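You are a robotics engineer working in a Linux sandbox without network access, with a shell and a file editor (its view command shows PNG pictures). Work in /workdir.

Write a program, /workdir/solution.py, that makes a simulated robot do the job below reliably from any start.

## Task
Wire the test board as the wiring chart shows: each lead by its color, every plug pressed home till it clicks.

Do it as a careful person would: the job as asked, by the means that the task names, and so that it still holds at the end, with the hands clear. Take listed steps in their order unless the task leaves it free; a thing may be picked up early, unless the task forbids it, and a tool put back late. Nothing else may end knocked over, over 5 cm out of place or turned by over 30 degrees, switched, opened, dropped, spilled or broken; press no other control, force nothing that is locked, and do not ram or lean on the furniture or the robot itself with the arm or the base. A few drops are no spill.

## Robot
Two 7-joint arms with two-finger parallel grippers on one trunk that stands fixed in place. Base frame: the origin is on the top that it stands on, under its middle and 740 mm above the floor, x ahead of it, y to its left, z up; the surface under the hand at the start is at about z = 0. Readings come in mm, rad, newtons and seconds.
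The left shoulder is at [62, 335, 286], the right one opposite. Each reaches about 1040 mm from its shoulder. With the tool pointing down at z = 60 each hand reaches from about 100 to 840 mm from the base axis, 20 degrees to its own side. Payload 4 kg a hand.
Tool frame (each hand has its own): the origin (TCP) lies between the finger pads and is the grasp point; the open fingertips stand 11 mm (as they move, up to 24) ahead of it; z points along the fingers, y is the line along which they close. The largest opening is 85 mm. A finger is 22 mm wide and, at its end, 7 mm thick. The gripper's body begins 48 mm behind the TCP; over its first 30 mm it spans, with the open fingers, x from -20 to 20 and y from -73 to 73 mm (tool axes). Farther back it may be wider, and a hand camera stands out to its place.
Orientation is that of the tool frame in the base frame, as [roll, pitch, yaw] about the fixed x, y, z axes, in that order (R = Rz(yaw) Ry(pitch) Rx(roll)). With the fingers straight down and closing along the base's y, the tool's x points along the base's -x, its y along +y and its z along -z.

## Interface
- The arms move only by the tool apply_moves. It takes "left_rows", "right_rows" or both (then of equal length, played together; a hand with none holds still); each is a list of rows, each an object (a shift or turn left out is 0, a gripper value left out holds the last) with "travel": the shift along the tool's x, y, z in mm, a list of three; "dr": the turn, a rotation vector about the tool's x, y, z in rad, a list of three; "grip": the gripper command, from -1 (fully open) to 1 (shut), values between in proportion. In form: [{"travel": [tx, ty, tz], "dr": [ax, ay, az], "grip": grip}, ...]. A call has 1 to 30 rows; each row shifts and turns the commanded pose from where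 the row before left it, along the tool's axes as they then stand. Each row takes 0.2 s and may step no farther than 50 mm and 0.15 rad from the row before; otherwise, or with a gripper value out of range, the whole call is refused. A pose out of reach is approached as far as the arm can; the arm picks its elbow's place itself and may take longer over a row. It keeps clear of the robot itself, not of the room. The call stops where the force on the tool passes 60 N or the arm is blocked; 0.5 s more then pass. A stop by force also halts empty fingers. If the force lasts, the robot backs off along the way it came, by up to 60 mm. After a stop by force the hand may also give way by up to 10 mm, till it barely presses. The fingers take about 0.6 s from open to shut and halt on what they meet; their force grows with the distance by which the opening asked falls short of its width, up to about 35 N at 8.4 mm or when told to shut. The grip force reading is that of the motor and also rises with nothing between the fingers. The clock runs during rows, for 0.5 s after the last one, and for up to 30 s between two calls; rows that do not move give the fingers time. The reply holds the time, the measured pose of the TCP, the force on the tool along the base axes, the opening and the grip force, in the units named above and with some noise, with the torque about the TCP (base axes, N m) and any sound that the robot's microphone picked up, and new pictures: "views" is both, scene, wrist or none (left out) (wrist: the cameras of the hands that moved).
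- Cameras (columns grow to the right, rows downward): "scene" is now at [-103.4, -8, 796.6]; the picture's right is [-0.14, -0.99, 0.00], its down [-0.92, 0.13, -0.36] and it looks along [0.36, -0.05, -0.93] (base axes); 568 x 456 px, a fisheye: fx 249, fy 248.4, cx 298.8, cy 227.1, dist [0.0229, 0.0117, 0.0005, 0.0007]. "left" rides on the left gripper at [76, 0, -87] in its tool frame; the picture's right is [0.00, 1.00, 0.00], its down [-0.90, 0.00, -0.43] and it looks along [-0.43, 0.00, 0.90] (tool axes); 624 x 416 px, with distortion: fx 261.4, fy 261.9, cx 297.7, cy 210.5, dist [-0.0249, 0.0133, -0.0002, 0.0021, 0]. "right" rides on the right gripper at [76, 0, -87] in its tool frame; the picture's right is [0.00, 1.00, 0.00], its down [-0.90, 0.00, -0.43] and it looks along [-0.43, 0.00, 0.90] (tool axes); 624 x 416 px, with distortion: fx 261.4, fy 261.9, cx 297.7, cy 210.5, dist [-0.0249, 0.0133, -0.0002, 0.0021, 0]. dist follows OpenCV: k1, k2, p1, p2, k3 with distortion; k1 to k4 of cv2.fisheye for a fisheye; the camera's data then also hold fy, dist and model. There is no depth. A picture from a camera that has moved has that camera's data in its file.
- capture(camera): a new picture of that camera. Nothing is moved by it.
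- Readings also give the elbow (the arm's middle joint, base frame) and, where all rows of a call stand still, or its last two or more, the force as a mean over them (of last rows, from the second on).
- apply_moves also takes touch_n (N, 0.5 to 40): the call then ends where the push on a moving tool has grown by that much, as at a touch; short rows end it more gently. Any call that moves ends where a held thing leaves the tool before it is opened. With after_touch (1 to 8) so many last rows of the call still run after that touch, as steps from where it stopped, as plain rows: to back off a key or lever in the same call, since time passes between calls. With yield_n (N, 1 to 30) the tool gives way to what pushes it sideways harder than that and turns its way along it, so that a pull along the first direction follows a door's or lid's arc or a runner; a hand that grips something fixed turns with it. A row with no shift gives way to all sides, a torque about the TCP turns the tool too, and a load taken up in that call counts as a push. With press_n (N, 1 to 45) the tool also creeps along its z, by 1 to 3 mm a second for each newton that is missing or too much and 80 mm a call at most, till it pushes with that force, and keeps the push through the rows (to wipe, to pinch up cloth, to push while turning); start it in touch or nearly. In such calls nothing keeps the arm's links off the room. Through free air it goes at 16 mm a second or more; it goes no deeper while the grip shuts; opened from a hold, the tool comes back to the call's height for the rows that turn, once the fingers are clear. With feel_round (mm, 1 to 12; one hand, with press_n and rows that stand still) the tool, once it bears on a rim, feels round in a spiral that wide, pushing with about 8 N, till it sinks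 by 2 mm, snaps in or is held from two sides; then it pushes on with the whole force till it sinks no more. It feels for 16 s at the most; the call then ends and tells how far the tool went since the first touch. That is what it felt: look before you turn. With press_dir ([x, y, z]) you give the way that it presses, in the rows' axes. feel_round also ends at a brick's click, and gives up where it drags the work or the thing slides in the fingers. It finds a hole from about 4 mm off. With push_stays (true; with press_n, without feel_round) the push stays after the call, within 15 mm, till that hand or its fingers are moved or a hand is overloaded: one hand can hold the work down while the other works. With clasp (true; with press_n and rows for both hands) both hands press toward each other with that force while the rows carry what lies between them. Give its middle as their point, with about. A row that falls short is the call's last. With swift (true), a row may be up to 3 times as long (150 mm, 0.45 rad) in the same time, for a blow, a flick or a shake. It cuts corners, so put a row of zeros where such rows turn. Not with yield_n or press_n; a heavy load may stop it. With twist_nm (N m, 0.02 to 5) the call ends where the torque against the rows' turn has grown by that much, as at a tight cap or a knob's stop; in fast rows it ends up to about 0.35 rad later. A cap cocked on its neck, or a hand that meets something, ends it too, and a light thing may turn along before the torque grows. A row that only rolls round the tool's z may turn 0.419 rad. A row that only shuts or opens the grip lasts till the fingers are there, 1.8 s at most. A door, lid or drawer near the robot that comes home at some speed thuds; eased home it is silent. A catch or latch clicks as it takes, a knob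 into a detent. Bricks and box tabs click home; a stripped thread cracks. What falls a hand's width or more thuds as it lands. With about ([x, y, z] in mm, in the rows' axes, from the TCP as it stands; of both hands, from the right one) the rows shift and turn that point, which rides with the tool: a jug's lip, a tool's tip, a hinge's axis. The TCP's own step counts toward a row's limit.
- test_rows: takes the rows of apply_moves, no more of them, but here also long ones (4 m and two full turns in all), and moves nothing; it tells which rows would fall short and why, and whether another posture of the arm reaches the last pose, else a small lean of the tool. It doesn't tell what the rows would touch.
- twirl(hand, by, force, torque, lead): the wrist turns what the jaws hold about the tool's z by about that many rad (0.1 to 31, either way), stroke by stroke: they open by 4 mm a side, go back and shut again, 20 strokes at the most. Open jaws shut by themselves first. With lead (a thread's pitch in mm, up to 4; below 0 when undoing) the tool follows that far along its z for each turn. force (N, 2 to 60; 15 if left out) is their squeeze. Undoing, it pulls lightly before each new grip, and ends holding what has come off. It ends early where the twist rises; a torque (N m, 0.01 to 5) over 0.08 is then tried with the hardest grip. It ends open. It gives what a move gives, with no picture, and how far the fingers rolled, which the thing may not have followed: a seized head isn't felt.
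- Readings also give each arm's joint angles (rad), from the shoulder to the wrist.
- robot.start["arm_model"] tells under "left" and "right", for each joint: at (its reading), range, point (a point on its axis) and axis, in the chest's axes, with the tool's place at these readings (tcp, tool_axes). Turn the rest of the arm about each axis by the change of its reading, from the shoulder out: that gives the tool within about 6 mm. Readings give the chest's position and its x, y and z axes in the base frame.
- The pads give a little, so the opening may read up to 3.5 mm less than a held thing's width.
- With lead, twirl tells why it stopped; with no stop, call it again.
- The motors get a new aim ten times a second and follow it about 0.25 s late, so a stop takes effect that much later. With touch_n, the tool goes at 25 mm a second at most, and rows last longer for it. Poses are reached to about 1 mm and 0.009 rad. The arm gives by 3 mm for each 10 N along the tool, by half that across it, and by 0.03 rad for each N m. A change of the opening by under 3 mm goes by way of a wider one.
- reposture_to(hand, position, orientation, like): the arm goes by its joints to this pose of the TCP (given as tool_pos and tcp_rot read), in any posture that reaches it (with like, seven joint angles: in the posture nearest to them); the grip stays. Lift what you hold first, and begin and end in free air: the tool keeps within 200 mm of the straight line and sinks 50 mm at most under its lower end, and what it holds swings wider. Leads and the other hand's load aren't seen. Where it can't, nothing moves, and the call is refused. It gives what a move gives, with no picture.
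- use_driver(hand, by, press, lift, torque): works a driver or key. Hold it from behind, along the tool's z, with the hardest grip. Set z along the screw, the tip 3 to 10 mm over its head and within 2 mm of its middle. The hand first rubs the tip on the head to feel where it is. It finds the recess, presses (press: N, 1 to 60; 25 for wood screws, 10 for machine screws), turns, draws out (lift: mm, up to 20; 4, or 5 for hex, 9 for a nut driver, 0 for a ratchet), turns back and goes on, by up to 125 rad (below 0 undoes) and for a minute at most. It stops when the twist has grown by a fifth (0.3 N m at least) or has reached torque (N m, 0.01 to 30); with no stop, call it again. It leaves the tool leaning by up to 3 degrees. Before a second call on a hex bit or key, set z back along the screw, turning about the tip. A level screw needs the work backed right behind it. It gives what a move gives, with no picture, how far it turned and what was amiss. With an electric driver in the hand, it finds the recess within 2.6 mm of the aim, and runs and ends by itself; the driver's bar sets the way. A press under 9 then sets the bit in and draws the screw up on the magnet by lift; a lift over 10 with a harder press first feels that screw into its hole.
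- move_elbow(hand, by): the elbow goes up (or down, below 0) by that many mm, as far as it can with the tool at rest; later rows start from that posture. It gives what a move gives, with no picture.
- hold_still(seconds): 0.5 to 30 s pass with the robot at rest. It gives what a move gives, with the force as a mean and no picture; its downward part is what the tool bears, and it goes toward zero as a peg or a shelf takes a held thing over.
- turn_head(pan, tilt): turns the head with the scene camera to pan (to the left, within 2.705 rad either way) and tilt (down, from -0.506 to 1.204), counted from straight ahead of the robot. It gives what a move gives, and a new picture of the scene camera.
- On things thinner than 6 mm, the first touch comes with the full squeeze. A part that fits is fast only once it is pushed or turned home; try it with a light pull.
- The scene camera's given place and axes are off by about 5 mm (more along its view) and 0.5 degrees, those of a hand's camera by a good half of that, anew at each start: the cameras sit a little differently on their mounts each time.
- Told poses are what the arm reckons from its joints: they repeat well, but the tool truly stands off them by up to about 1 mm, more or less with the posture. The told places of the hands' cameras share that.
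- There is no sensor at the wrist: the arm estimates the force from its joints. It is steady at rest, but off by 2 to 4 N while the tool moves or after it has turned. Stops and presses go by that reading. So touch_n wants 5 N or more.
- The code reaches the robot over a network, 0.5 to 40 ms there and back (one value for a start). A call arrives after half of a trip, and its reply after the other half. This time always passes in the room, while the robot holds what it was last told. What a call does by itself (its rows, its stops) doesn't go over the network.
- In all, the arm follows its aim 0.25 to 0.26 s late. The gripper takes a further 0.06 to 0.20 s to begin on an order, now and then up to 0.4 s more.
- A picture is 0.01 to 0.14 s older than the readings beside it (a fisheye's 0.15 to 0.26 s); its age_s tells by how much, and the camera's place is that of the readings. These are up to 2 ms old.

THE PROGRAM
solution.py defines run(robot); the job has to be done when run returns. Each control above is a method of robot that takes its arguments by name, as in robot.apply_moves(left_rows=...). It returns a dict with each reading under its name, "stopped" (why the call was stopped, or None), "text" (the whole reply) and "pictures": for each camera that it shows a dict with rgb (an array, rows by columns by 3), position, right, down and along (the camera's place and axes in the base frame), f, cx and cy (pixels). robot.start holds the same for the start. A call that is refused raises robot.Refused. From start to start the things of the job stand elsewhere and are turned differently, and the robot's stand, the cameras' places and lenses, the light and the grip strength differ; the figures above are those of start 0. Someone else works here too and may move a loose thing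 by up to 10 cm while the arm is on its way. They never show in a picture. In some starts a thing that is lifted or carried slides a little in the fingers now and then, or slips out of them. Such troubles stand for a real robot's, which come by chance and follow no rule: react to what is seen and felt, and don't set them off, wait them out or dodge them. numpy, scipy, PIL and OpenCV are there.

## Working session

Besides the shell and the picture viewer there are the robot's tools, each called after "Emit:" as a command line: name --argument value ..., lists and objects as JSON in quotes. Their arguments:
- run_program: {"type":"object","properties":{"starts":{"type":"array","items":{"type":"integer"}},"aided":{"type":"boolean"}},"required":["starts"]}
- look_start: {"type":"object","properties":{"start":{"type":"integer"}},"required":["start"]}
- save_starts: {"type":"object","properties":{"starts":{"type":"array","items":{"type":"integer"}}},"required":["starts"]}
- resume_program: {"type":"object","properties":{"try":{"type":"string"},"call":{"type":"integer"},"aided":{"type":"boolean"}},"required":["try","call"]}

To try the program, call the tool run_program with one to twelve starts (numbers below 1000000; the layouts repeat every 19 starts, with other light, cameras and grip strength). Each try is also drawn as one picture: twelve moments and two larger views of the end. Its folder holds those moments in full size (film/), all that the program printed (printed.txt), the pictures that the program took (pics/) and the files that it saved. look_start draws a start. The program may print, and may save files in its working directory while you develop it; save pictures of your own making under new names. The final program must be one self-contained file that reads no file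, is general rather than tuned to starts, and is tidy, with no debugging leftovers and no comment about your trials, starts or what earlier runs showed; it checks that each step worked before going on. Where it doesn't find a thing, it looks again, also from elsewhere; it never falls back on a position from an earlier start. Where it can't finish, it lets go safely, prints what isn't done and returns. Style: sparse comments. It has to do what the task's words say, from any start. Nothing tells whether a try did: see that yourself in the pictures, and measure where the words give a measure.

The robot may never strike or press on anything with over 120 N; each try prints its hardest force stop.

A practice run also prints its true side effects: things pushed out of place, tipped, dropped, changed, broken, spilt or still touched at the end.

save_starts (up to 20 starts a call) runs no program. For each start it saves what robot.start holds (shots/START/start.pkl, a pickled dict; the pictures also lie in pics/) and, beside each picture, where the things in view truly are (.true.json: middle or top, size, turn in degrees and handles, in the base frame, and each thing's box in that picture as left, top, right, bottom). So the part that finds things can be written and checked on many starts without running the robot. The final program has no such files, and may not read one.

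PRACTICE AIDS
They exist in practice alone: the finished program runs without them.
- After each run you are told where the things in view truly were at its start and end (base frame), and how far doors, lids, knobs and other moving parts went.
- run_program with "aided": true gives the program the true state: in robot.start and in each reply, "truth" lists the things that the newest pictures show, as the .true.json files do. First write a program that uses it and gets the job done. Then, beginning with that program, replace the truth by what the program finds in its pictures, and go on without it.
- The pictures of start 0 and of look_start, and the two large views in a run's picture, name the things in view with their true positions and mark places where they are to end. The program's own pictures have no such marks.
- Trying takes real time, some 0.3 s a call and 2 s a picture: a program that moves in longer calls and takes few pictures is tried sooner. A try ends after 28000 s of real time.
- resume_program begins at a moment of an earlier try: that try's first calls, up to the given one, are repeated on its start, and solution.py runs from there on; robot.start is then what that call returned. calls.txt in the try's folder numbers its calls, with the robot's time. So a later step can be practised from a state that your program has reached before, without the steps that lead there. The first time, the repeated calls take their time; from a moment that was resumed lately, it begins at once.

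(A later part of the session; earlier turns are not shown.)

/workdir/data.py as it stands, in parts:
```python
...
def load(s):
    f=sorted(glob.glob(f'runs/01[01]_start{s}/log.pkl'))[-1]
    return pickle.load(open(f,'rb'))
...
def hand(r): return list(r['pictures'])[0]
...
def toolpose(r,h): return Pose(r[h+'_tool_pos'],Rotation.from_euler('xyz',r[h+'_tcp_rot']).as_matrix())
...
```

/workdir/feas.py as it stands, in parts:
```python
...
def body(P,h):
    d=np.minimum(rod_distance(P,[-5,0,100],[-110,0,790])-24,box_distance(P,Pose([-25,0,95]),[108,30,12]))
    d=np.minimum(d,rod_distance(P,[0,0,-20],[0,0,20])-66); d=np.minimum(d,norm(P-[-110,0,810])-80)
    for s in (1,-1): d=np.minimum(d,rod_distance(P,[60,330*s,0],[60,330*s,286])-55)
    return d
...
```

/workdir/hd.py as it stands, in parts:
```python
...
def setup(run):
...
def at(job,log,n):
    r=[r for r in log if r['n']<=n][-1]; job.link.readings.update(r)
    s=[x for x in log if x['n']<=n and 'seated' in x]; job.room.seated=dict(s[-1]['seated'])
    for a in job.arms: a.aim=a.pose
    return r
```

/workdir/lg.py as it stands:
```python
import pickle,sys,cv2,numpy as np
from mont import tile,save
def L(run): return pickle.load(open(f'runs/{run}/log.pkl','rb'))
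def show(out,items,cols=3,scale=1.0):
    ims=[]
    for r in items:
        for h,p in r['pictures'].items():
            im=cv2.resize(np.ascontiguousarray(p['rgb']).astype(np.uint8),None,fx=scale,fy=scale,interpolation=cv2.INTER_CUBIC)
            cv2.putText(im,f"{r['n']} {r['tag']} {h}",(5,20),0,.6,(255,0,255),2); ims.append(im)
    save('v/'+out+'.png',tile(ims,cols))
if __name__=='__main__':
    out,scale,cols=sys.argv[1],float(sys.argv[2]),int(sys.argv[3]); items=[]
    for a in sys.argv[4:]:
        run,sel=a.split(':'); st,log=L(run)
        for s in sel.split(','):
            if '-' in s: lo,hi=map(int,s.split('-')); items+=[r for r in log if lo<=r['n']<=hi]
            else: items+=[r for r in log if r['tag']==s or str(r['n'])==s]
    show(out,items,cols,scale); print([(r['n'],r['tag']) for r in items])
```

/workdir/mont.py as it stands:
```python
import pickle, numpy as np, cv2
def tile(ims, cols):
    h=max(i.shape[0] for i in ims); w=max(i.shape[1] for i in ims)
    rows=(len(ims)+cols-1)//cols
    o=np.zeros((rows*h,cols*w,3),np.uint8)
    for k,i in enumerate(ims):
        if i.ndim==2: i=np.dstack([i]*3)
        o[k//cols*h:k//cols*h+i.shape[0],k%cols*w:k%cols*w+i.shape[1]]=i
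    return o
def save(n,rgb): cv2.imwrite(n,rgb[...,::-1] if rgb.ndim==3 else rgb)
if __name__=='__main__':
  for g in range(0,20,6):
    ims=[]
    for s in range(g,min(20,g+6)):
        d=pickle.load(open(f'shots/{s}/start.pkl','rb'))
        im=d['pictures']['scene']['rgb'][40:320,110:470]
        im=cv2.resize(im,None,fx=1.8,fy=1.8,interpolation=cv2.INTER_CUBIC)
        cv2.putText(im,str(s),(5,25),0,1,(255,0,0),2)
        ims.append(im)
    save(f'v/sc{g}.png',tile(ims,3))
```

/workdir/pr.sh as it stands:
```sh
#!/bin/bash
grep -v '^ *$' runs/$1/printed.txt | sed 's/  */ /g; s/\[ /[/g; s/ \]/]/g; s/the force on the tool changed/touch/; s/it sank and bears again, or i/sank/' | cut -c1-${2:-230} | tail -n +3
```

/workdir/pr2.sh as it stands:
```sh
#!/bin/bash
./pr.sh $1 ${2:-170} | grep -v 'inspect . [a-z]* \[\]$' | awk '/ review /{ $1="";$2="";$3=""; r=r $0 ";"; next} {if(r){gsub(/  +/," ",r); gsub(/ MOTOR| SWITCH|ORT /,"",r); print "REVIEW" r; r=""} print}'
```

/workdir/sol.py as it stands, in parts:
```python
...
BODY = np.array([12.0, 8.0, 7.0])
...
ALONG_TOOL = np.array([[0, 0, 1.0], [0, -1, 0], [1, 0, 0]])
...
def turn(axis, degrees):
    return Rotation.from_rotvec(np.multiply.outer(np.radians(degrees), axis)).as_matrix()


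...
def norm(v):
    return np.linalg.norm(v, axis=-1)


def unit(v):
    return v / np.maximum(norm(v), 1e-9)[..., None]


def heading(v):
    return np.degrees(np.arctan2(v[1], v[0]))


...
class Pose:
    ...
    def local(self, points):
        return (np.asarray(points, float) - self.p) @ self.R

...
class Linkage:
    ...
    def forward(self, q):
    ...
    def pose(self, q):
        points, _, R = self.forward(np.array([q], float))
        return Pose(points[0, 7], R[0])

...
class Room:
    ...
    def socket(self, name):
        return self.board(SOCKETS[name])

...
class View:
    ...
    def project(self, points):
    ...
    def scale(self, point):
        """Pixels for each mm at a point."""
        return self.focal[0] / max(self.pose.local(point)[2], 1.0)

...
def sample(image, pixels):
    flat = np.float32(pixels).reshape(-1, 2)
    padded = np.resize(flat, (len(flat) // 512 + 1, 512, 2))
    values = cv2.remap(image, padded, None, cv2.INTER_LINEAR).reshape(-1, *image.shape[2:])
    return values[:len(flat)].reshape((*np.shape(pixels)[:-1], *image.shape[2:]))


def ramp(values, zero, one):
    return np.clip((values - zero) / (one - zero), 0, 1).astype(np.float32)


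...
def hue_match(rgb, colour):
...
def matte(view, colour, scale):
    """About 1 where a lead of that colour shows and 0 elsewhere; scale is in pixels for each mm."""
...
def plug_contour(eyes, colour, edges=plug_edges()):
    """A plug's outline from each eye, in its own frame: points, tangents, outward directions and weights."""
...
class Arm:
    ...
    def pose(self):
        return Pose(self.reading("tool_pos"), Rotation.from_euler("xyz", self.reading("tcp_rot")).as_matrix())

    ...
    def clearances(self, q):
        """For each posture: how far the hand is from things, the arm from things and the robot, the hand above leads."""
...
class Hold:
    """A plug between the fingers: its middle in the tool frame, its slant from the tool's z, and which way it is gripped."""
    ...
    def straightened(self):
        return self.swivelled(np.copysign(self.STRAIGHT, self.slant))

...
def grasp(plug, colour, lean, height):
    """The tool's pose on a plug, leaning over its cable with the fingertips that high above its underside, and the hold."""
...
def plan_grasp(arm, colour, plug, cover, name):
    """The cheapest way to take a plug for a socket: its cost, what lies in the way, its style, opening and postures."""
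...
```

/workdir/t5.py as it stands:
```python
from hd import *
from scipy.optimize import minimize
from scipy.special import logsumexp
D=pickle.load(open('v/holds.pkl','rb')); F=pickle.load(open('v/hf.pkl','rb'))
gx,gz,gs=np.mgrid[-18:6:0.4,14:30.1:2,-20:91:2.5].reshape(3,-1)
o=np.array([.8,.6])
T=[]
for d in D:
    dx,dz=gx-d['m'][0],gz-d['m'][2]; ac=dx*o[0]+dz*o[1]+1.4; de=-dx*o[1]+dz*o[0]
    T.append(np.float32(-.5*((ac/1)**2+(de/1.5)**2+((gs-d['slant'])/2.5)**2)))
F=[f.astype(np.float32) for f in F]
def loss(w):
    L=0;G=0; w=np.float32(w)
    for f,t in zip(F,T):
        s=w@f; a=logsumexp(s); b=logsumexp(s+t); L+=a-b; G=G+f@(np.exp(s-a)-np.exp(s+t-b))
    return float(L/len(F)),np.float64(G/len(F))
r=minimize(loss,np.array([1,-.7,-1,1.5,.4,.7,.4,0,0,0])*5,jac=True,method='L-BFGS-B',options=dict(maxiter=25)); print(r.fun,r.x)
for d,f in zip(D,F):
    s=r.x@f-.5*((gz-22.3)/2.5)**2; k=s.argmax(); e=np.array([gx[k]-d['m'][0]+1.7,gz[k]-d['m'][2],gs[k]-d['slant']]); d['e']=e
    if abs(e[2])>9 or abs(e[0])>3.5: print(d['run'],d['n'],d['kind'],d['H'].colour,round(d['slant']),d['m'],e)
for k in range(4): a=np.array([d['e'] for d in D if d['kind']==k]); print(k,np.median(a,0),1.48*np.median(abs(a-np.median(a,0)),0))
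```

```bash
cd /workdir && cat > t4.py <<'E'
from hd import *
D=pickle.load(open('v/holds.pkl','rb'))
gx,gz,gs=np.mgrid[-18:6:0.4,12:30.1:1.5,-20:91:2.5].reshape(3,-1)
def feats(d):
    v,tool,H=d['view'],d['T'],d['H']; v.rgb=v.rgb.astype(np.float32); lg=np.log(v.rgb+15)
    slopes=[cv2.Sobel(lg,cv2.CV_32F,k,1-k,ksize=1) for k in (0,1)]
    middles=np.c_[gx,0*gx,gz]; turns=turn(Y,gs)@ALONG_TOOL
    out=np.cross(Y,unit(((-7,0,22)-tool.local(v.pose.p))*(1,0,1)))
    bright=v.rgb*170/(v.rgb.max(2,keepdims=True)+5)
    hue=ramp(hue_match(bright,H.colour),.4,1.) if H.colour!='white' else ramp(np.ptp(bright,axis=2),45,30)
    def px(x,z,beyond,ys): return v.project(tool((middles+turns@(x,0,z)+beyond*out)[:,None]+np.outer(ys,Y)))
    def edge(x,z,beyond,ys,k=0):
        s=norm(sample(slopes[k],px(x,z,beyond,ys))); return (s/(s+.25)).mean(1)
    def on(*a): return sample(hue,px(*a)).mean(1)
    (l,hf,t),bev=H.body-1.3,2.5 if H.colour=='red' else 2
    end=(BODY[0]+2*H.prong[0]-bev-1.5*(H.colour=='red'),H.prong[2]-bev); ys=(H.prong[1]-2)*np.array([-.7,0,.7]); b=bev+(.9 if H.colour!='red' else -.5)
    L=lambda e:np.log(e+.1); sides=(.7-hf,hf-.7); w=.0 if H.colour=='white' else 1
    return np.array([L(edge(*end,b,ys)), np.max([edge(*end,b-i,ys) for i in (1.5,2.2,3)],0),
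      np.max([edge(x,H.body[2],0,(-3,0,3)) for x in np.arange(-7,9.1,1.6)],0),
      L(edge(l,t,1.3,(-5,-2,2,5))), L(edge(-23,2.3,.7,(0,))), L(np.where(gs<50,edge(-l,-t,-.7,sides),edge(-l,t,-.9,sides))), L(edge(-l,t,-.8,sides)),
      L(edge(-22,0,0,(-2.6,2.6),1)),L(edge(-17,0,0,(-3.4,3.4),1)),
      np.max([edge(x,r,0,(0,)) for x,r in ((-14,3.8),(-16,3.5),(-18,3.2),(-20,2.9))],0),
      w*(on(l,t,.3,(-5,5))-on(l,t,2.5,(-5,5))), w*np.where(gs<50,on(-l,-t,.5,sides)-on(-l,-t,-2,sides),on(-l,t,.3,sides)-on(-l,t,-2.2,sides)),
      (1-w)*(on(l,t,.3,(-5,5))+on(-l,-t,.5,sides))/2,
      ],np.float16)
F=[feats(d) for d in D]
pickle.dump(F,open('v/hf.pkl','wb'))
E
time python3 t4.py; sed -i 's/14:30.1:2,/12:30.1:1.5,/; s/np.array(\[1,-.7,-1,1.5,.4,.7,.4,0,0,0\])\*5/np.zeros(13)/; s/maxiter=25/maxiter=40/' t5.py; python3 t5.py
```

```text
2.5745198726654053 [  1.7   2.7   2.5   7.6   5.9  13.6   2.9   0.9  -0.6 -15.   -0.3   6.8   8.6]
013_start10 155 2 blue 0 [-8.6  0.  23. ] [ 3.9 -3.5 -2.8]
013_start10 250 2 white 11 [-7.3 -0.  18.6] [ 0.2  2.4 56.4]
013_start10 252 3 white 11 [-7.3 -0.  19.2] [ 3.  -1.2 58.9]
013_start10 365 3 yellow -1 [-8.4  0.  23.8] [ 2.5 -2.8 48.4]
013_start14 111 1 red 17 [-7.4  0.  19.9] [ 1.5 -0.4 50.4]
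013_start14 114 2 red 17 [-7.6  0.  19.7] [ 0.9  2.8 45. ]
013_start14 116 3 red 17 [-8.1  0.  19.3] [ 3.4  0.2 50. ]
013_start14 237 2 white 18 [-7.7 -0.  22.1] [-2.2  6.4 34.8]
013_start14 595 2 yellow 7 [-4.2 -0.  25.2] [10.7  0.3 -7.4]
013_start3 67 0 red 45 [-4.  -0.  22.4] [ 0.9 -1.4 10.2]
013_start3 145 0 red 43 [-4.   0.  23.1] [  1.7  -0.6 -40.5]
013_start3 224 0 blue 45 [-3.4 -0.  23. ] [  0.7  -2.  -49.8]
013_start3 272 1 white 12 [-6.8 -0.  21. ] [-4.3  1.5  2.8]
013_start3 275 2 white 12 [-8.5  0.  20.3] [ 8.6 -0.8 28. ]
013_start3 341 2 white 17 [-6.5 -0.  23.8] [ 5.4 -1.3 55.1]
013_start3 460 2 green 12 [-7.3  0.  25.5] [ 4.6 -3.   1. ]
013_start3 462 3 green 11 [-7.7  0.  25.5] [ 5.8 -4.5 -3.4]
013_start3 542 2 yellow 63 [-2.4 -0.  17.6] [-3.5  3.4 -6. ]
013_start3 544 2 yellow 63 [-2.6  0.  17.6] [-3.7  3.4 -6. ]
013_start3 557 2 yellow 66 [-2.6 -0.  16.9] [-4.1  4.1 -8.5]
013_start3 559 2 yellow 66 [-2.5  0.  16.8] [-4.2  4.2 -9. ]
013_start3 561 3 yellow 66 [-2.7  0.  17. ] [-4.   4.  -8.3]
013_start3 572 2 yellow 68 [-2.2 -0.  16.2] [-6.1  6.3 -8. ]
013_start8 67 0 red 43 [-3.8  0.  22.1] [ 1.9 -1.1  9.5]
013_start8 78 2 red 9 [-6.4  0.  21.1] [ 3.7 -1.6  3. ]
013_start9 282 2 white 9 [-7.3  0.  21.3] [ 5.   1.2 25.7]
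013_start9 600 2 green 45 [-7.5 -0.  13.1] [ -2.8   3.4 -52. ]
013_start9 604 3 green 44 [-7.9 -0.  12.2] [ -7.6   8.8 -51.9]
013_start9 624 2 green 92 [-13.8  -0.   14.7] [  11.5    9.3 -101.9]
0 [-0.1 -0.8  5.3] [1.2 1.  3.1]
1 [-0.8  0.1  1.1] [1.2 1.1 1.6]
2 [0.1 0.9 1. ] [2.5 2.9 2.9]
3 [0.1 0.1 1. ] [1.9 2.2 2.7]
real	1m30.716s
user	1m21.443s
sys	0m10.105s
```

```bash
cd /workdir && cat > t6.py <<'E'
from hd import *
D=pickle.load(open('v/holds.pkl','rb')); F=[f.astype(np.float32) for f in pickle.load(open('v/hf.pkl','rb'))]
gx,gz,gs=np.mgrid[-18:6:0.4,12:30.1:1.5,-20:91:2.5].reshape(3,-1); gx=gx+1.7
def ev(w,sx,sz,ss,stay,verbose=False):
    res=[]
    for d,f in zip(D,F):
        c,wide=d['H'].colour,d['H'].wide
        if d['kind']==0: h=grasp(Pose((0,0,0)),c,min((22,30,38,46,54),key=lambda l:abs(90-l-d['slant'])),1.3)[1]; H=Hold(c,h.middle,h.slant,wide)
        if d['kind']==0 and d['slant']<20: H=Hold(c,np.array([-7,0,22.]),7,wide)
        if d['kind']==1: H=H.straightened()
        s=w@f-((gx-H.middle[0])/sx)**2-((gz-H.middle[2])/sz)**2-2*np.sqrt(1+((gs-H.slant)/ss)**2)
        near=(abs(gx-H.middle[0])<.7)&(abs(gz-H.middle[2])<.8)&(abs(gs-H.slant)<2.6)
        s=s+near*stay*(d['kind']>1)
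        k=s.argmax(); H=Hold(c,np.array([gx[k],0,gz[k]]),gs[k],wide)
        e=(H.tip-Hold(c,d['m'],d['slant'],wide).tip)@H.pose.R; res.append([d['kind'],e[2],e[0],H.slant-d['slant'],d['slant']>35 and d['kind']>0])
        if verbose and (abs(e[2])>3 or abs(res[-1][3])>8): print(d['run'],d['n'],d['kind'],c,round(d['slant']),d['m'],np.array(res[-1][1:4]))
    res=np.array(res); res=res[res[:,4]==0]
    print((sx,sz,ss,stay),*[f'| {res[res[:,0]==k,1:4].mean(0)} {res[res[:,0]==k,1:4].std(0)}' for k in (0,1,3)],abs(res[res[:,0]==3,1]).max().round(1))
w=np.zeros(13,np.float32); ev(w,1,1,1,0)
w[[0,3,4,5,9]]=.3,1,.8,1.5,-2
for a in ((8,4,15,0),(8,4,15,1),(6,3,15,1),(5,2,15,1),(6,3,25,1)): ev(w,*a)
w[[0,3,4,5,9]]=1,1,.8,1.5,-2; w[1]=-1
for a in ((8,4,15,1),(6,3,15,1),(6,3,25,1)): ev(w,*a)
w[[0,3,4,5,9]]=.5,1,1,1,-1.5; w[1]=0; w[6]=.4
for a in ((8,4,15,1),(6,3,15,1)): ev(w,*a)
ev(w,6,3,25,1,True)
E
python3 t6.py
```

```text
(1, 1, 1, 0) | [-0.5 -1.1  0.6] [1.  1.7 1.5] | [-0.5 -1.  -0.3] [2.6 1.4 6.2] | [-0.2 -1.1  0. ] [2.3 1.5 5.4] 4.4
(8, 4, 15, 0) | [ 0.1 -0.6  0.7] [1.6 1.4 2.8] | [-0.2 -0.6 -0.4] [1.2 1.2 1.7] | [ 0.5 -0.4  0. ] [1.4 1.3 1.8] 4.3
(8, 4, 15, 1) | [ 0.1 -0.6  0.7] [1.6 1.4 2.8] | [-0.2 -0.6 -0.4] [1.2 1.2 1.7] | [ 0.4 -0.5 -0.2] [1.4 1.2 2. ] 4.3
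(6, 3, 15, 1) | [ 0.4 -0.6  0.9] [1.4 1.3 2.8] | [-0.1 -0.8 -0.6] [1.3 1.2 1.7] | [ 0.7 -0.7 -0.2] [1.3 1.2 1.8] 4.3
(5, 2, 15, 1) | [ 0.4 -0.6  0.9] [1.4 1.3 2.7] | [-0.1 -0.8 -0.6] [1.3 1.2 1.6] | [ 0.7 -0.7 -0.2] [1.4 1.2 2. ] 4.8
(6, 3, 25, 1) | [ 0.5 -0.5  1.2] [1.7 1.3 3.6] | [-0.  -0.8 -0.4] [1.2 1.2 1.5] | [ 0.6 -0.7 -0.2] [1.3 1.2 1.8] 4.3
(8, 4, 15, 1) | [-0.5 -0.5 -0.6] [2.8 1.4 4. ] | [-0.7 -0.4 -1.2] [1.4 1.3 3.2] | [ 0.  -0.2 -0.9] [1.7 1.2 4.7] 5.0
(6, 3, 15, 1) | [-0.6 -0.6 -0.9] [2.4 1.5 4.3] | [-0.4 -0.6 -1.2] [1.2 1.2 2.8] | [ 0.3 -0.5 -1. ] [1.6 1.1 4.6] 4.3
(6, 3, 25, 1) | [-0.7 -0.5 -0.9] [2.8 1.5 5.7] | [-0.4 -0.6 -0.5] [1.4 1.1 2.5] | [ 0.3 -0.5 -0.5] [1.5 0.9 2.4] 4.3
(8, 4, 15, 1) | [ 0.2 -0.6  0.8] [1.7 1.4 2.9] | [-0.2 -0.7 -0.6] [1.4 1.3 2.1] | [ 0.6 -0.5 -0.1] [1.7 1.2 2.4] 4.5
(6, 3, 15, 1) | [ 0.3 -0.6  0.8] [1.6 1.4 2.9] | [-0.2 -0.8 -0.6] [1.4 1.1 2. ] | [ 0.6 -0.6 -0.3] [1.6 1.1 2.3] 4.8
013_start0 66 0 red 44 [-7.1  0.  22.9] [4.6 1.6 8.5]
013_start10 365 3 yellow -1 [-8.4  0.  23.8] [ 3.3 -1.3  0.9]
013_start14 111 1 red 17 [-7.4  0.  19.9] [-3.7  1.1 -7.1]
013_start3 145 0 red 43 [-4.   0.  23.1] [ 3.1 -0.2  7. ]
013_start3 159 3 red 7 [-6.9  0.  22.1] [ 3.6 -0.8  7.5]
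013_start3 264 0 white 44 [-5.6 -0.  21.1] [-3.4 -1.5 -4. ]
013_start3 341 2 white 17 [-6.5 -0.  23.8] [ 3.4 -1.9  0.1]
013_start3 343 3 white 16 [-7.3 -0.  23.6] [ 4.8 -1.3  1.1]
013_start3 449 0 green 52 [-0.6 -0.  25.4] [ 3.1 -2.4  3.1]
013_start3 460 2 green 12 [-7.3  0.  25.5] [ 5.1 -2.   1. ]
013_start3 462 3 green 11 [-7.7  0.  25.5] [ 4.3 -2.3 -0.9]
013_start3 542 2 yellow 63 [-2.4 -0.  17.6] [-14.1   1.2 -21. ]
013_start3 544 2 yellow 63 [-2.6  0.  17.6] [-12.9   0.7 -18.5]
013_start3 546 3 yellow 63 [-2.5  0.  17.4] [-12.6   1.  -17.9]
013_start3 557 2 yellow 66 [-2.6 -0.  16.9] [-13.4   0.9 -18.5]
013_start3 559 2 yellow 66 [-2.5  0.  16.8] [-12.9   0.1 -16.5]
013_start3 561 3 yellow 66 [-2.7  0.  17. ] [-11.4  -0.5 -13.3]
013_start3 572 2 yellow 68 [-2.2 -0.  16.2] [-12.2  -0.6 -13. ]
013_start9 69 0 red 44 [-5.3 -0.  21.7] [3.3 1.8 8.5]
013_start9 427 0 green 52 [-2.8 -0.  23.5] [ 3.2 -0.3  5.6]
013_start9 600 2 green 45 [-7.5 -0.  13.1] [-20.6  13.6 -49.5]
013_start9 602 2 green 44 [-7.9 -0.  12.2] [-20.5  14.4 -49.4]
013_start9 604 3 green 44 [-7.9 -0.  12.2] [-20.9  14.4 -49.4]
013_start9 615 2 green 63 [-10.   -0.   12.6] [-28.1  21.8 -73. ]
013_start9 624 2 green 92 [-13.8  -0.   14.7] [-25.1  30.  -99.4]
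013_start9 627 2 green 91 [-14.2  -0.   15.1] [-24.4  29.2 -99. ]
(6, 3, 25, 1) | [ 0.8 -0.5  1.9] [1.9 1.4 3.9] | [-0.2 -0.8 -0.7] [1.3 1.1 1.8] | [ 0.7 -0.7 -0.2] [1.5 1.1 2.3] 4.8
```

```bash
cd /workdir && cat > t7.py <<'E'
from hd import *
import glob
for f in sorted(sum((glob.glob(f'runs/{p}_*/log.pkl') for p in sys.argv[1:]),[])):
    run=f.split('/')[1]; job,log,V=setup(run); done={}
    for i,r in enumerate(log):
        if r['tag']=='seated':
            name,c=list(r['seated'].items())[-1]
            if not isinstance(c,str): c=[k for k,v in job.wiring.items() if name in v][0]
            if c in done: continue
            done[c]=1; S=job.room.socket(name)
            hv=[x for x in log[:i] if x['tag']=='hover'][-1]; p0=hv['plugs'][0]
            ins=[x for x in log[:i] if x['tag']=='inspect' and len(x['plugs'])>1 and x['colour']==c]
            nx=[x for x in log[i:] if x['tag']=='inspect' and x['plugs'] and x['colour']==c and x['plugs'][0][0]>.4]
            if not nx or not ins: continue
            o=max(ins[-1]['plugs'][:2],key=lambda p:norm(p[1]-p0[1])); n=nx[0]['plugs'][0]
            hs=[x for x in log[:i] if x['tag']=='held' and x['n']>hv['n']]
            side=np.sign(np.cross(-p0[2][:,0],o[1]-p0[1])[2])
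            pol=lambda p:f'{norm((p-S)[:2]):.0f}@{heading(p-S):.0f}'
            print(run[1:3],run[9:],c,name,'side',int(side),'yaws',[round(heading(-toolpose(x,hand(x)).R[:,0])) for x in hs[:-1]],'from',pol(o[1]),'to',pol(n[1]),f'h{heading(-n[2][:,0]):.0f}',n[2][2][:2])
E
python3 t7.py 012 013
```

```text
12 0 blue PORT 5 side 1 yaws [-9, -90] from 301@137 to 194@131 h-12 [-0.2 -0. ]
12 0 white BUMP SWITCH side -1 yaws [5, 0] from 380@-138 to 823@99 h-91 [0.1 0. ]
12 0 red POWER side -1 yaws [-14, 0] from 304@-107 to 199@-91 h53 [-0.2 -0. ]
12 0 yellow LEFT MOTOR side -1 yaws [24, 0] from 96@120 to 82@94 h-34 [-0.1  0.2]
12 0 green RIGHT MOTOR side -1 yaws [-6, 0] from 158@-176 to 89@-162 h-2 [-0.1 -0.2]
12 3 blue INTAKE MOTOR side 1 yaws [-18, -90] from 258@128 to 154@124 h-39 [-0.2  0.2]
12 3 white BUMP SWITCH side -1 yaws [-37, 0] from 366@-140 to 171@-128 h22 [-0.1 -0.1]
12 3 red POWER side -1 yaws [-10, 0] from 238@-130 to 550@97 h117 [0.  0.1]
12 3 yellow LEFT MOTOR side 1 yaws [25, 0] from 128@157 to 102@148 h-4 [-0.1 -0. ]
12 3 green RIGHT MOTOR side -1 yaws [1, 0] from 101@178 to 80@-166 h3 [-0.2 -0.2]
12 8 blue INTAKE MOTOR side 1 yaws [23, -90] from 353@141 to 114@113 h-25 [-0.1 -0. ]
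12 8 white BUMP SWITCH side -1 yaws [26, 0] from 289@-129 to 238@-130 h66 [-0.  -0.1]
12 8 red POWER side 1 yaws [3, 0] from 278@-87 to 250@-88 h45 [-0.1 -0.2]
12 8 yellow LEFT MOTOR side 1 yaws [11, 90] from 185@167 to 196@180 h6 [ 0.1 -0. ]
12 8 green RIGHT MOTOR side -1 yaws [-33, 0] from 156@-136 to 106@-112 h17 [0. 0.]
13 10 red POWER side -1 yaws [9, 180, -180] from 310@-87 to 241@-89 h84 [-0.1 -0.3]
13 10 blue INTAKE MOTOR side 1 yaws [22, 90, 180, 180, 179, -180] from 263@113 to 254@117 h-61 [0.  0.1]
13 10 white BUMP SWITCH side -1 yaws [2, -90, 0] from 337@-146 to 170@-133 h9 [0.2 0.2]
13 10 yellow LEFT MOTOR side 1 yaws [-25, 90, 180] from 191@141 to 177@155 h-57 [-0.   0.3]
13 10 green RIGHT MOTOR side 1 yaws [30, 0, 0, 0, 1, 0] from 68@-62 to 61@-72 h44 [-0.2  0.2]
13 14 red POWER side -1 yaws [24, 0, 0] from 297@-76 to 215@-72 h88 [-0.1  0. ]
13 14 blue INTAKE MOTOR side 1 yaws [26, -1, 0] from 225@111 to 175@106 h-45 [-0. -0.]
13 14 white BUMP SWITCH side -1 yaws [-38, 0, 0] from 373@-122 to 163@-56 h90 [-0.2  0.3]
13 14 yellow LEFT MOTOR side 1 yaws [35, 90, 179] from 221@143 to 219@146 h-29 [ 0.1 -0.1]
13 14 green RIGHT MOTOR side -1 yaws [11, -90, -90, -180] from 156@-140 to 193@-144 h12 [ 0.  -0.1]
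13 3 red POWER side -1 yaws [-11, 0, -60] from 238@-130 to 163@-106 h26 [-0.3  0.2]
13 3 blue INTAKE MOTOR side 1 yaws [-18, 90, 180] from 258@128 to 255@129 h-41 [ 0.  -0.1]
13 3 white BUMP SWITCH side -1 yaws [-38, 0, -180] from 367@-141 to 94@-118 h16 [-0.   0.1]
13 3 yellow LEFT MOTOR side 1 yaws [24, 90, 180] from 127@157 to 125@174 h-47 [-0.1 -0.3]
13 3 green RIGHT MOTOR side 1 yaws [16, -90, 180] from 119@153 to 78@174 h-21 [-0.4  0. ]
13 6 red POWER side -1 yaws [0, 0, 0] from 305@-88 to 188@-76 h37 [-0.4 -0. ]
13 8 red POWER side -1 yaws [5, 0, 0] from 314@-87 to 291@-88 h77 [-0.3  0.1]
13 9 red POWER side -1 yaws [19, -90, -60] from 221@-125 to 181@-128 h59 [ 0.  -0.2]
13 9 blue PORT 5 side 1 yaws [19, 90, -180] from 280@145 to 254@144 h-17 [0.  0.2]
13 9 white BUMP SWITCH side -1 yaws [20, -90, 180] from 336@-127 to 201@-118 h68 [-0.1 -0.2]
13 9 yellow LEFT MOTOR side 1 yaws [1, -180, -180] from 155@127 to 154@141 h-72 [ 0.  -0.2]
13 9 green RIGHT MOTOR side 1 yaws [13, -90, 180] from 58@-72 to 59@-90 h168 [-0.  -0.1]
```

```bash
cd /workdir && cat > t1.py <<'E'
from hd import *
job,log,V=setup('013_start6'); arm=job.left
for r in log:
    if 128<r['n']: print(r['n'],r['tag'],np.degrees(r['left_joint angles']).round(),toolpose(r,'left').p,toolpose(r,'left').R[:,2],arm.clearances(np.array([r['left_joint angles']])))
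r=at(job,log,142); s,p,R=r['plugs'][1]; plug=Pose(p,R); arm.tether=p+(0,40,0)
plan=plan_grasp(arm,'blue',plug,job.cover,'PORT 5'); print(np.degrees(plan[-1][0]).round()[::2],arm.clearances(plan[-1][0])[::2])
print(np.degrees(arm.linkage.low),np.degrees(arm.linkage.high))
q=plan[-1][0][2]; print(np.c_[arm.clearances(np.linspace(arm.q,q,14)),arm.linkage.forward(np.linspace(arm.q,q,14))[0][:,7]])
E
python3 t1.py; sed -n '130,154p' runs/013_start6/calls.txt | cut -c1-200
```

```text
130 seated [-114.    8.  -55.   99.    7.   76.  112.] [200.1 630.1 319.7] [-0. -0. -1.] [[156.7 103.2 232.7]]
136 inspect [-33.  38. -55. 134.   8.  51. 130.] [169.3 237.1 121.5] [-0.6 -0.2 -0.8] [[102.2  35.9  47.5]]
142 inspect [126.  40. -40. 133.  38.  61. 161.] [-30.7 201.   85. ] [ 0.6 -0.  -0.8] [[168.6  29.7  10.9]]
154 end [-113.    8.  -54.   99.    7.   76.  113.] [199.6 630.4 319.9] [-0.  0. -1.] [[157.2 103.1 232.9]]
[[  93.   64.   73.  134.  -48.   94. -139.]
 [  87.   54.   60.  134.  -46.   83. -149.]
 [  77.   45.   44.  133.  -43.   72. -159.]
 [  64.   40.   24.  133.  -37.   62. -171.]
 [  29.   41.  -23.  132.  -15.   49.  156.]
 [  16.   48.  -42.  131.    0.   46.  136.]
 [   8.   57.  -58.  131.   16.   48.  116.]
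 [   3.   67.  -70.  131.   29.   54.   98.]
 [   0.   78.  -81.  131.   39.   62.   83.]] [[79.7 32.5 21.9]
 [79.7 53.6 21.9]
 [79.7 53.6 21.9]
 [79.7 53.6 21.9]
 [79.7 53.6 21.9]
 [79.7 53.6 21.9]
 [79.7 53.6 21.9]
 [79.7 53.6 21.9]
 [79.7 53.6 21.9]]
[-175. -126. -175.    2. -175. -117. -175.] [175. 126. 175. 145. 175. 117. 175.]
[[168.6  29.7  10.9 -30.5 201.   85.1]
 [140.7  16.8  19.1  15.7 211.1  94.8]
 [140.9   4.8  28.6  50.2 230.5 108.1]
 [157.2  -5.7  43.2  71.1 254.8 122.9]
 [142.5 -26.5  50.2  78.3 279.4 137.2]
 [153.7 -51.1  62.2  73.5 299.9 149. ]
 [159.8 -54.4  46.   59.5 312.8 156.8]
 [125.5 -49.6  47.6  40.5 315.6 159.5]
 [127.6 -37.7  66.5  21.1 307.4 156.8]
 [126.7 -12.5  55.8   6.  288.6 148.8]
 [135.3  19.   48.   -0.4 261.  136.4]
 [117.3  17.8  42.7   5.1 227.5 121.3]
 [101.4  45.8  30.6  24.7 192.  105.4]
 [ 79.7  53.6  21.9  59.  158.6  91. ]]
130 281.8 s apply_moves
131 284.2 s reposture_to
132 286.6 s reposture_to
133 289.0 s reposture_to
134 291.9 s reposture_to
135 294.3 s reposture_to
136 295.0 s apply_moves
137 299.8 s reposture_to
138 302.1 s reposture_to
139 304.6 s reposture_to
140 307.3 s reposture_to
141 309.8 s reposture_to
142 310.5 s apply_moves
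143 312.1 s apply_moves
144 317.8 s apply_moves
145 318.7 s apply_moves
146 319.4 s apply_moves
147 320.9 s apply_moves
148 322.6 s apply_moves
149 340.5 s reposture_to
150 342.6 s reposture_to
151 345.1 s reposture_to
152 347.6 s reposture_to
153 350.4 s reposture_to
154 351.4 s turn_head
```

```bash
cd /workdir && ./pr2.sh 013_start10 | sed -n '/#135\] plans/,/SEATED/p; /#426\] plans/,/SEATED/p; /#380\] plans/,/SEATED/p';  ./pr2.sh 013_start14 | sed -n '/#441\] plans/,/SEATED/p'; python3 lg.py a 0.6 4 013_start10:150-175,440-460
```

```text
[294 #135] plans INTAKE MOTOR ['l 2.2 b0.0 (46, 1.3) 32', 'l 2.5 b0.0 (46, 1.3) 32']
[301 #139] hover 1.00 [333.5 420.6 7.1] h22 [0. -0. 1.] ([331.0, 420.0, 7.0], 22.0, 90)
[307 #144] held gap 16.0 [-6.3 -0. 23.] 44.0 tilt 90 true [-3.6 -0.4 23.6] 94 -68.0
[315 #145] station [58. 184.2 72.4] 90 w0.0
 [0.5 1.8 -0.7] 8.8[324 #152] held gap 16.0 [-8.7 -0. 21.6] -0.5 tilt 24 true [-7.9 0.3 23.4] 25 0.0
[332 #155] held gap 16.0 [-9.3 -0. 23.] 2.0 tilt 3 true [-8.6 0.6 23.] 1 89.0
[334 #157] held gap 16.0 [-5.5 -0. 26.] 14.5 tilt 13 true [-8.5 -0.4 23.6] 2 90.0
[337 #159] push [-0.4 -0.3 7.6] [0.9 0.7 2.2] None touch
[338 #160] push [2.9 -0.6 5.4] [1.1 0.1 18.8] None 
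[355 #161] push [9.5 0.4 1.7] [-0.2 -1.7 7.] None 
[357 #162] push [10. 1. -0.1] [-1.6 -0.1 18.] None 
[360 #163] push [7. 1.3 -2.] [-6.6 -1.1 18.1] None 
[365 #164] push [9.3 1. -2.] [-4.3 -1.9 19.] None 
[371 #165] push [2.7 1.1 -4.8] [-12.2 -0.3 19.9] None 
[375 #166] push [4.8 1. -6.5] [-6.6 -1. 15.3] None 
[377 #168] held gap 16.0 [-11.7 -0. 21.5] 9.5 tilt 3 true [-9.9 -0.2 20.7] 5 90.0
[379 #170] held gap 16.0 [-12.6 -0. 22.7] 9.5 tilt 0 true [-10. -0. 20.7] 3 91.0
[381 #172] held gap 16.0 [-12.9 -0. 22.4] 9.5 tilt 0 true [-10.2 -0.3 20.5] 3 91.0
[383 #174] push [-0.1 -0.2 9.1] [-1.1 0.8 -1.5] None touch
[393 #175] push [0.4 0.8 2.] [-0.4 -0.7 0.6] None sank
[395 #176] push [0.6 0.6 -0.5] [-2.2 2.2 16.6] None 
[398 #177] push [-1.7 0.2 -1.3] [-7. 1.4 18.3] None 
[403 #178] push [0.2 0.3 -4.5] [-2.9 1.9 19.7] snap 
[404 #179] push [0.2 0.2 -4.6] [-2.9 2. 19.7] None 
[411 #184] SEATED ('INTAKE MOTOR', 'blue')
[766 #380] plans PORT 2 ['l 1.5 b0.0 (46, 1.3) 32']
[785 #388] hover 0.60 [155.7 293.2 9.4] h-56 [-0.1 0.3 1.] ([154.0, 295.0, 9.0], 215.0, 83)
[791 #393] held gap 14.0 [-5.1 -0. 22.] 51.5 tilt 94 true [-2.1 -0.6 21.8] 84 123.0
[802 #396] station [78. 60.6 68.2] 90 w0.0
 [-0.9 4. -1.1] 8.7[812 #403] held gap 14.0 [-6.2 -0. 20.6] -0.5 tilt 25 true [-5.3 0.6 21.9] 22 -90.0
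[816 #406] held gap 14.0 [-6.8 -0. 22.1] -0.5 tilt 0 true [-5.7 0.7 21.6] 3 -90.0
[819 #408] held gap 14.0 [-6.5 -0. 22.3] -3.0 tilt 3 true [-6. 0.2 22.] 3 -90.0
[821 #410] push [0. 0.2 10.6] [-2.2 0.9 1.2] None touch
[827 #411] push [-2.1 -0.6 -2.6] [0.3 0.6 0.5] snap sank
[828 #412] push [-2. -0.5 -2.6] [-2.2 3. 20.4] None 
[835 #417] SEATED ('PORT 2', 'yellow')
[852 #426] plans RIGHT MOTOR ['r 2.2 b0.0 (38, 1.3) 32']
[860 #430] hover 1.00 [368.3 -179.5 7.1] h30 [0.1 0. 1.] ([366.0, -182.0, 7.0], 30.0, 90)
[867 #435] held gap 16.0 [-3.7 -0. 22.7] 52.0 tilt 90 true [-1.6 0. 24.4] 90 -60.0
[874 #437] station [-22.1 -165. 71.2] 0 w0.0
 [3. 1.5 -1.4] 8.7[883 #444] held gap 16.0 [-5.8 -0. 22.] 4.5 tilt 29 true [-6.9 -0.1 25.6] 32 -90.0
[886 #446] held gap 16.0 [-7.3 -0. 22.7] 9.5 tilt 5 true [-6.5 0. 26.1] 3 -90.0
[889 #448] held gap 16.0 [-7.7 -0. 22.5] 9.5 tilt 0 true [-6.4 0.1 25.4] 2 -90.0
[891 #450] push [0.8 -0.7 17.8] [0.6 1.2 1.5] None touch
[908 #451] push [-5.8 -1.1 14.4] [2.1 2.2 5.2] None 
[910 #452] push [-6. -1.3 14.2] [-3.3 -4.4 23.] None 
[912 #454] held gap 16.0 [-7.7 -0. 22.5] 9.5 tilt 4 true [-7.3 -0.1 25.2] 2 -89.0
[914 #456] held gap 16.0 [-7.7 -0. 22.5] 9.5 tilt 0 true [-6.8 0.2 25.1] 2 -90.0
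[916 #458] held gap 16.0 [-8. -0. 22.2] 12.0 tilt 3 true [-6.5 -0.1 25.3] 2 -90.0
[919 #460] push [0.6 0.8 8.] [-1.4 -2.5 1.2] None touch
[920 #461] push [0.1 0.8 2.2] [-3.5 -3.7 11.8] snap 
[921 #462] push [-0.2 0.7 2.] [-4.3 -5.6 19.6] None 
[928 #467] SEATED ('RIGHT MOTOR', 'green')
[871 #441] plans RIGHT MOTOR ['r 2.9 b0.0 (46, 1.3) 32', 'r 3.1 b0.0 (46, 1.3) 32']
[884 #445] hover 0.98 [187.6 -242.3 7.8] h11 [0. 0. 1.] ([186.0, -241.0, 7.0], 11.0, 90)
[891 #450] held gap 16.1 [-6.1 -0. 21.3] 44.0 tilt 90 true [-4.4 -0.2 23.] 90 -80.0
[903 #452] station [-47. -186.7 70.8] -90 w0.0
 [-1.1 -5.8 -2.4] 11.0[913 #459] held gap 16.1 [-9.4 -0. 20.8] 22.0 tilt 47 true [-6.9 -0.2 22.3] 49 -180.0
[916 #460] station [-47. -191.5 73.3] -90 w0.0
 [0.8 -5.9 -1.3] 11.4[925 #467] held gap 16.1 [-9.9 -0. 20.2] 12.0 tilt 37 true [-6.5 -0.1 21.5] 39 -180.0
[931 #470] held gap 16.1 [-9.3 -0. 20.7] 14.5 tilt 3 true [-7.5 -0.1 22.1] 2 91.0
[934 #472] held gap 16.1 [-10.2 -0. 21.9] 19.5 tilt 5 true [-7.4 -0.3 21.6] 1 91.0
[937 #474] push [-0.7 1.3 5.6] [0.3 0.8 -1.2] None touch
[938 #475] push [-1.2 1.3 0.7] [-4.1 1.1 13.7] snap 
[939 #476] push [-1.3 1.6 -0.1] [-4.8 0.5 20.1] None 
[946 #481] SEATED ('RIGHT MOTOR', 'green')
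[(152, 'held'), (155, 'held'), (157, 'held'), (168, 'held'), (170, 'held'), (172, 'held'), (444, 'held'), (446, 'held'), (448, 'held'), (454, 'held'), (456, 'held'), (458, 'held')]
```

View /workdir/v/a.png

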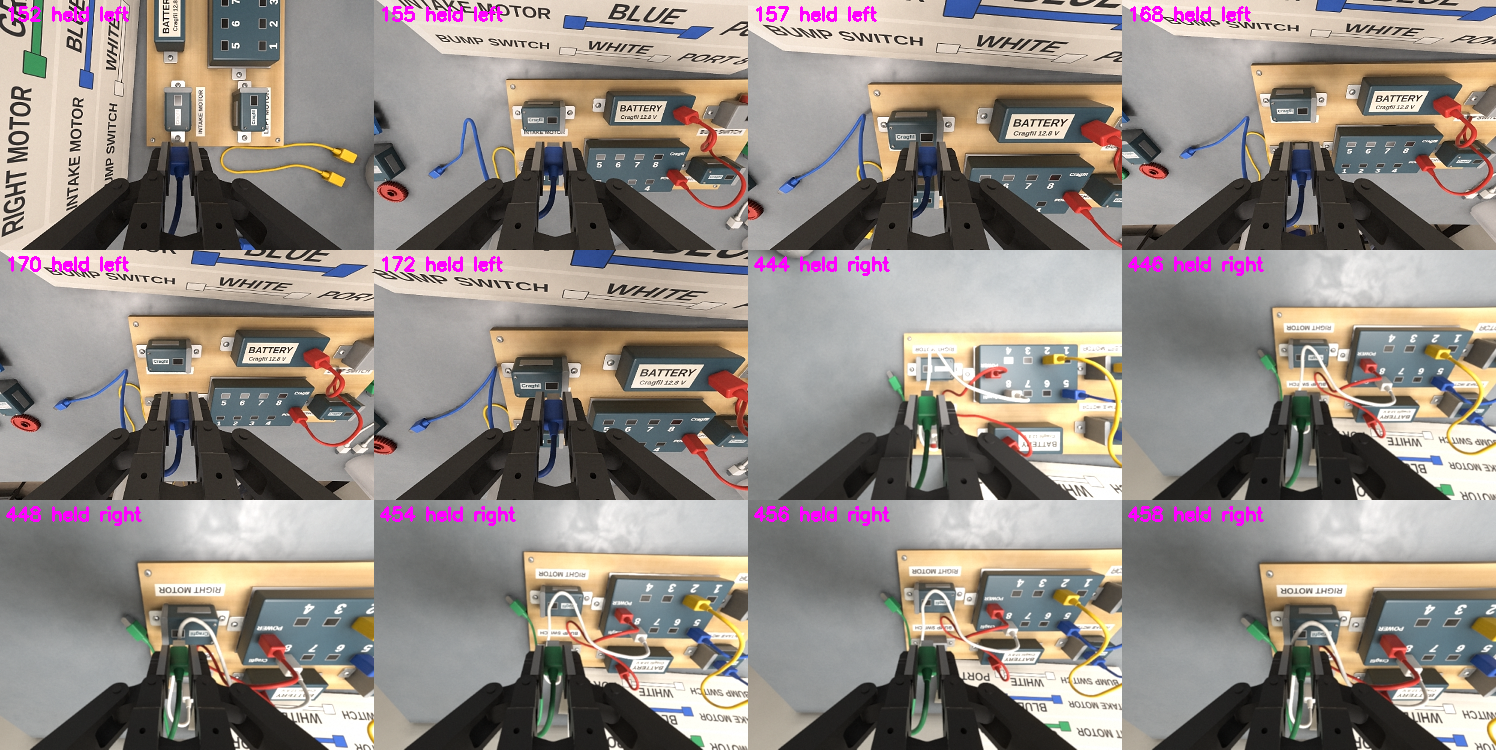

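```bash
cd /workdir && cat > t8.py <<'E'
from hd import *
ims=[]
for a in sys.argv[1:]:
    run,ns=a.split(':'); job,log,V=setup(run)
    for i,r in enumerate(log):
        if str(r['n']) in ns.split(','):
            s,p,R=r['plugs'][0]; P=Pose(p,R)
            for x in log[i-1:i+1]:
                v=V(x); k=3; c=v.project(p).astype(int); m=matte(v,r['colour'],v.scale(p))
                for img in (v.rgb,np.repeat(m[...,None]*190,3,2)):
                    im=cv2.getRectSubPix(np.float32(img),(62,62),(float(c[0]),float(c[1]))); im=cv2.resize(im,None,fx=k,fy=k,interpolation=cv2.INTER_CUBIC).clip(0,255).astype(np.uint8)
                    (pts,),_,_,(w,)=plug_contour(P.local(v.pose.p)[None],r['colour'])
                    if img is not v.rgb:
                        for q in v.project(P(pts[w>.1])): cv2.circle(im,tuple(((q-c+31)*k).astype(int).tolist()),1,(255,0,0),-1)
                    cv2.putText(im,f"{x['n']} {s:.2f}",(5,15),0,.5,(255,0,255),1); ims.append(im)
save('v/a.png',tile(ims,8))
E
python3 t8.py 013_start10:231,272,280,301 013_start14:280,317 013_start3:95,476
```

```text
(no output)
```

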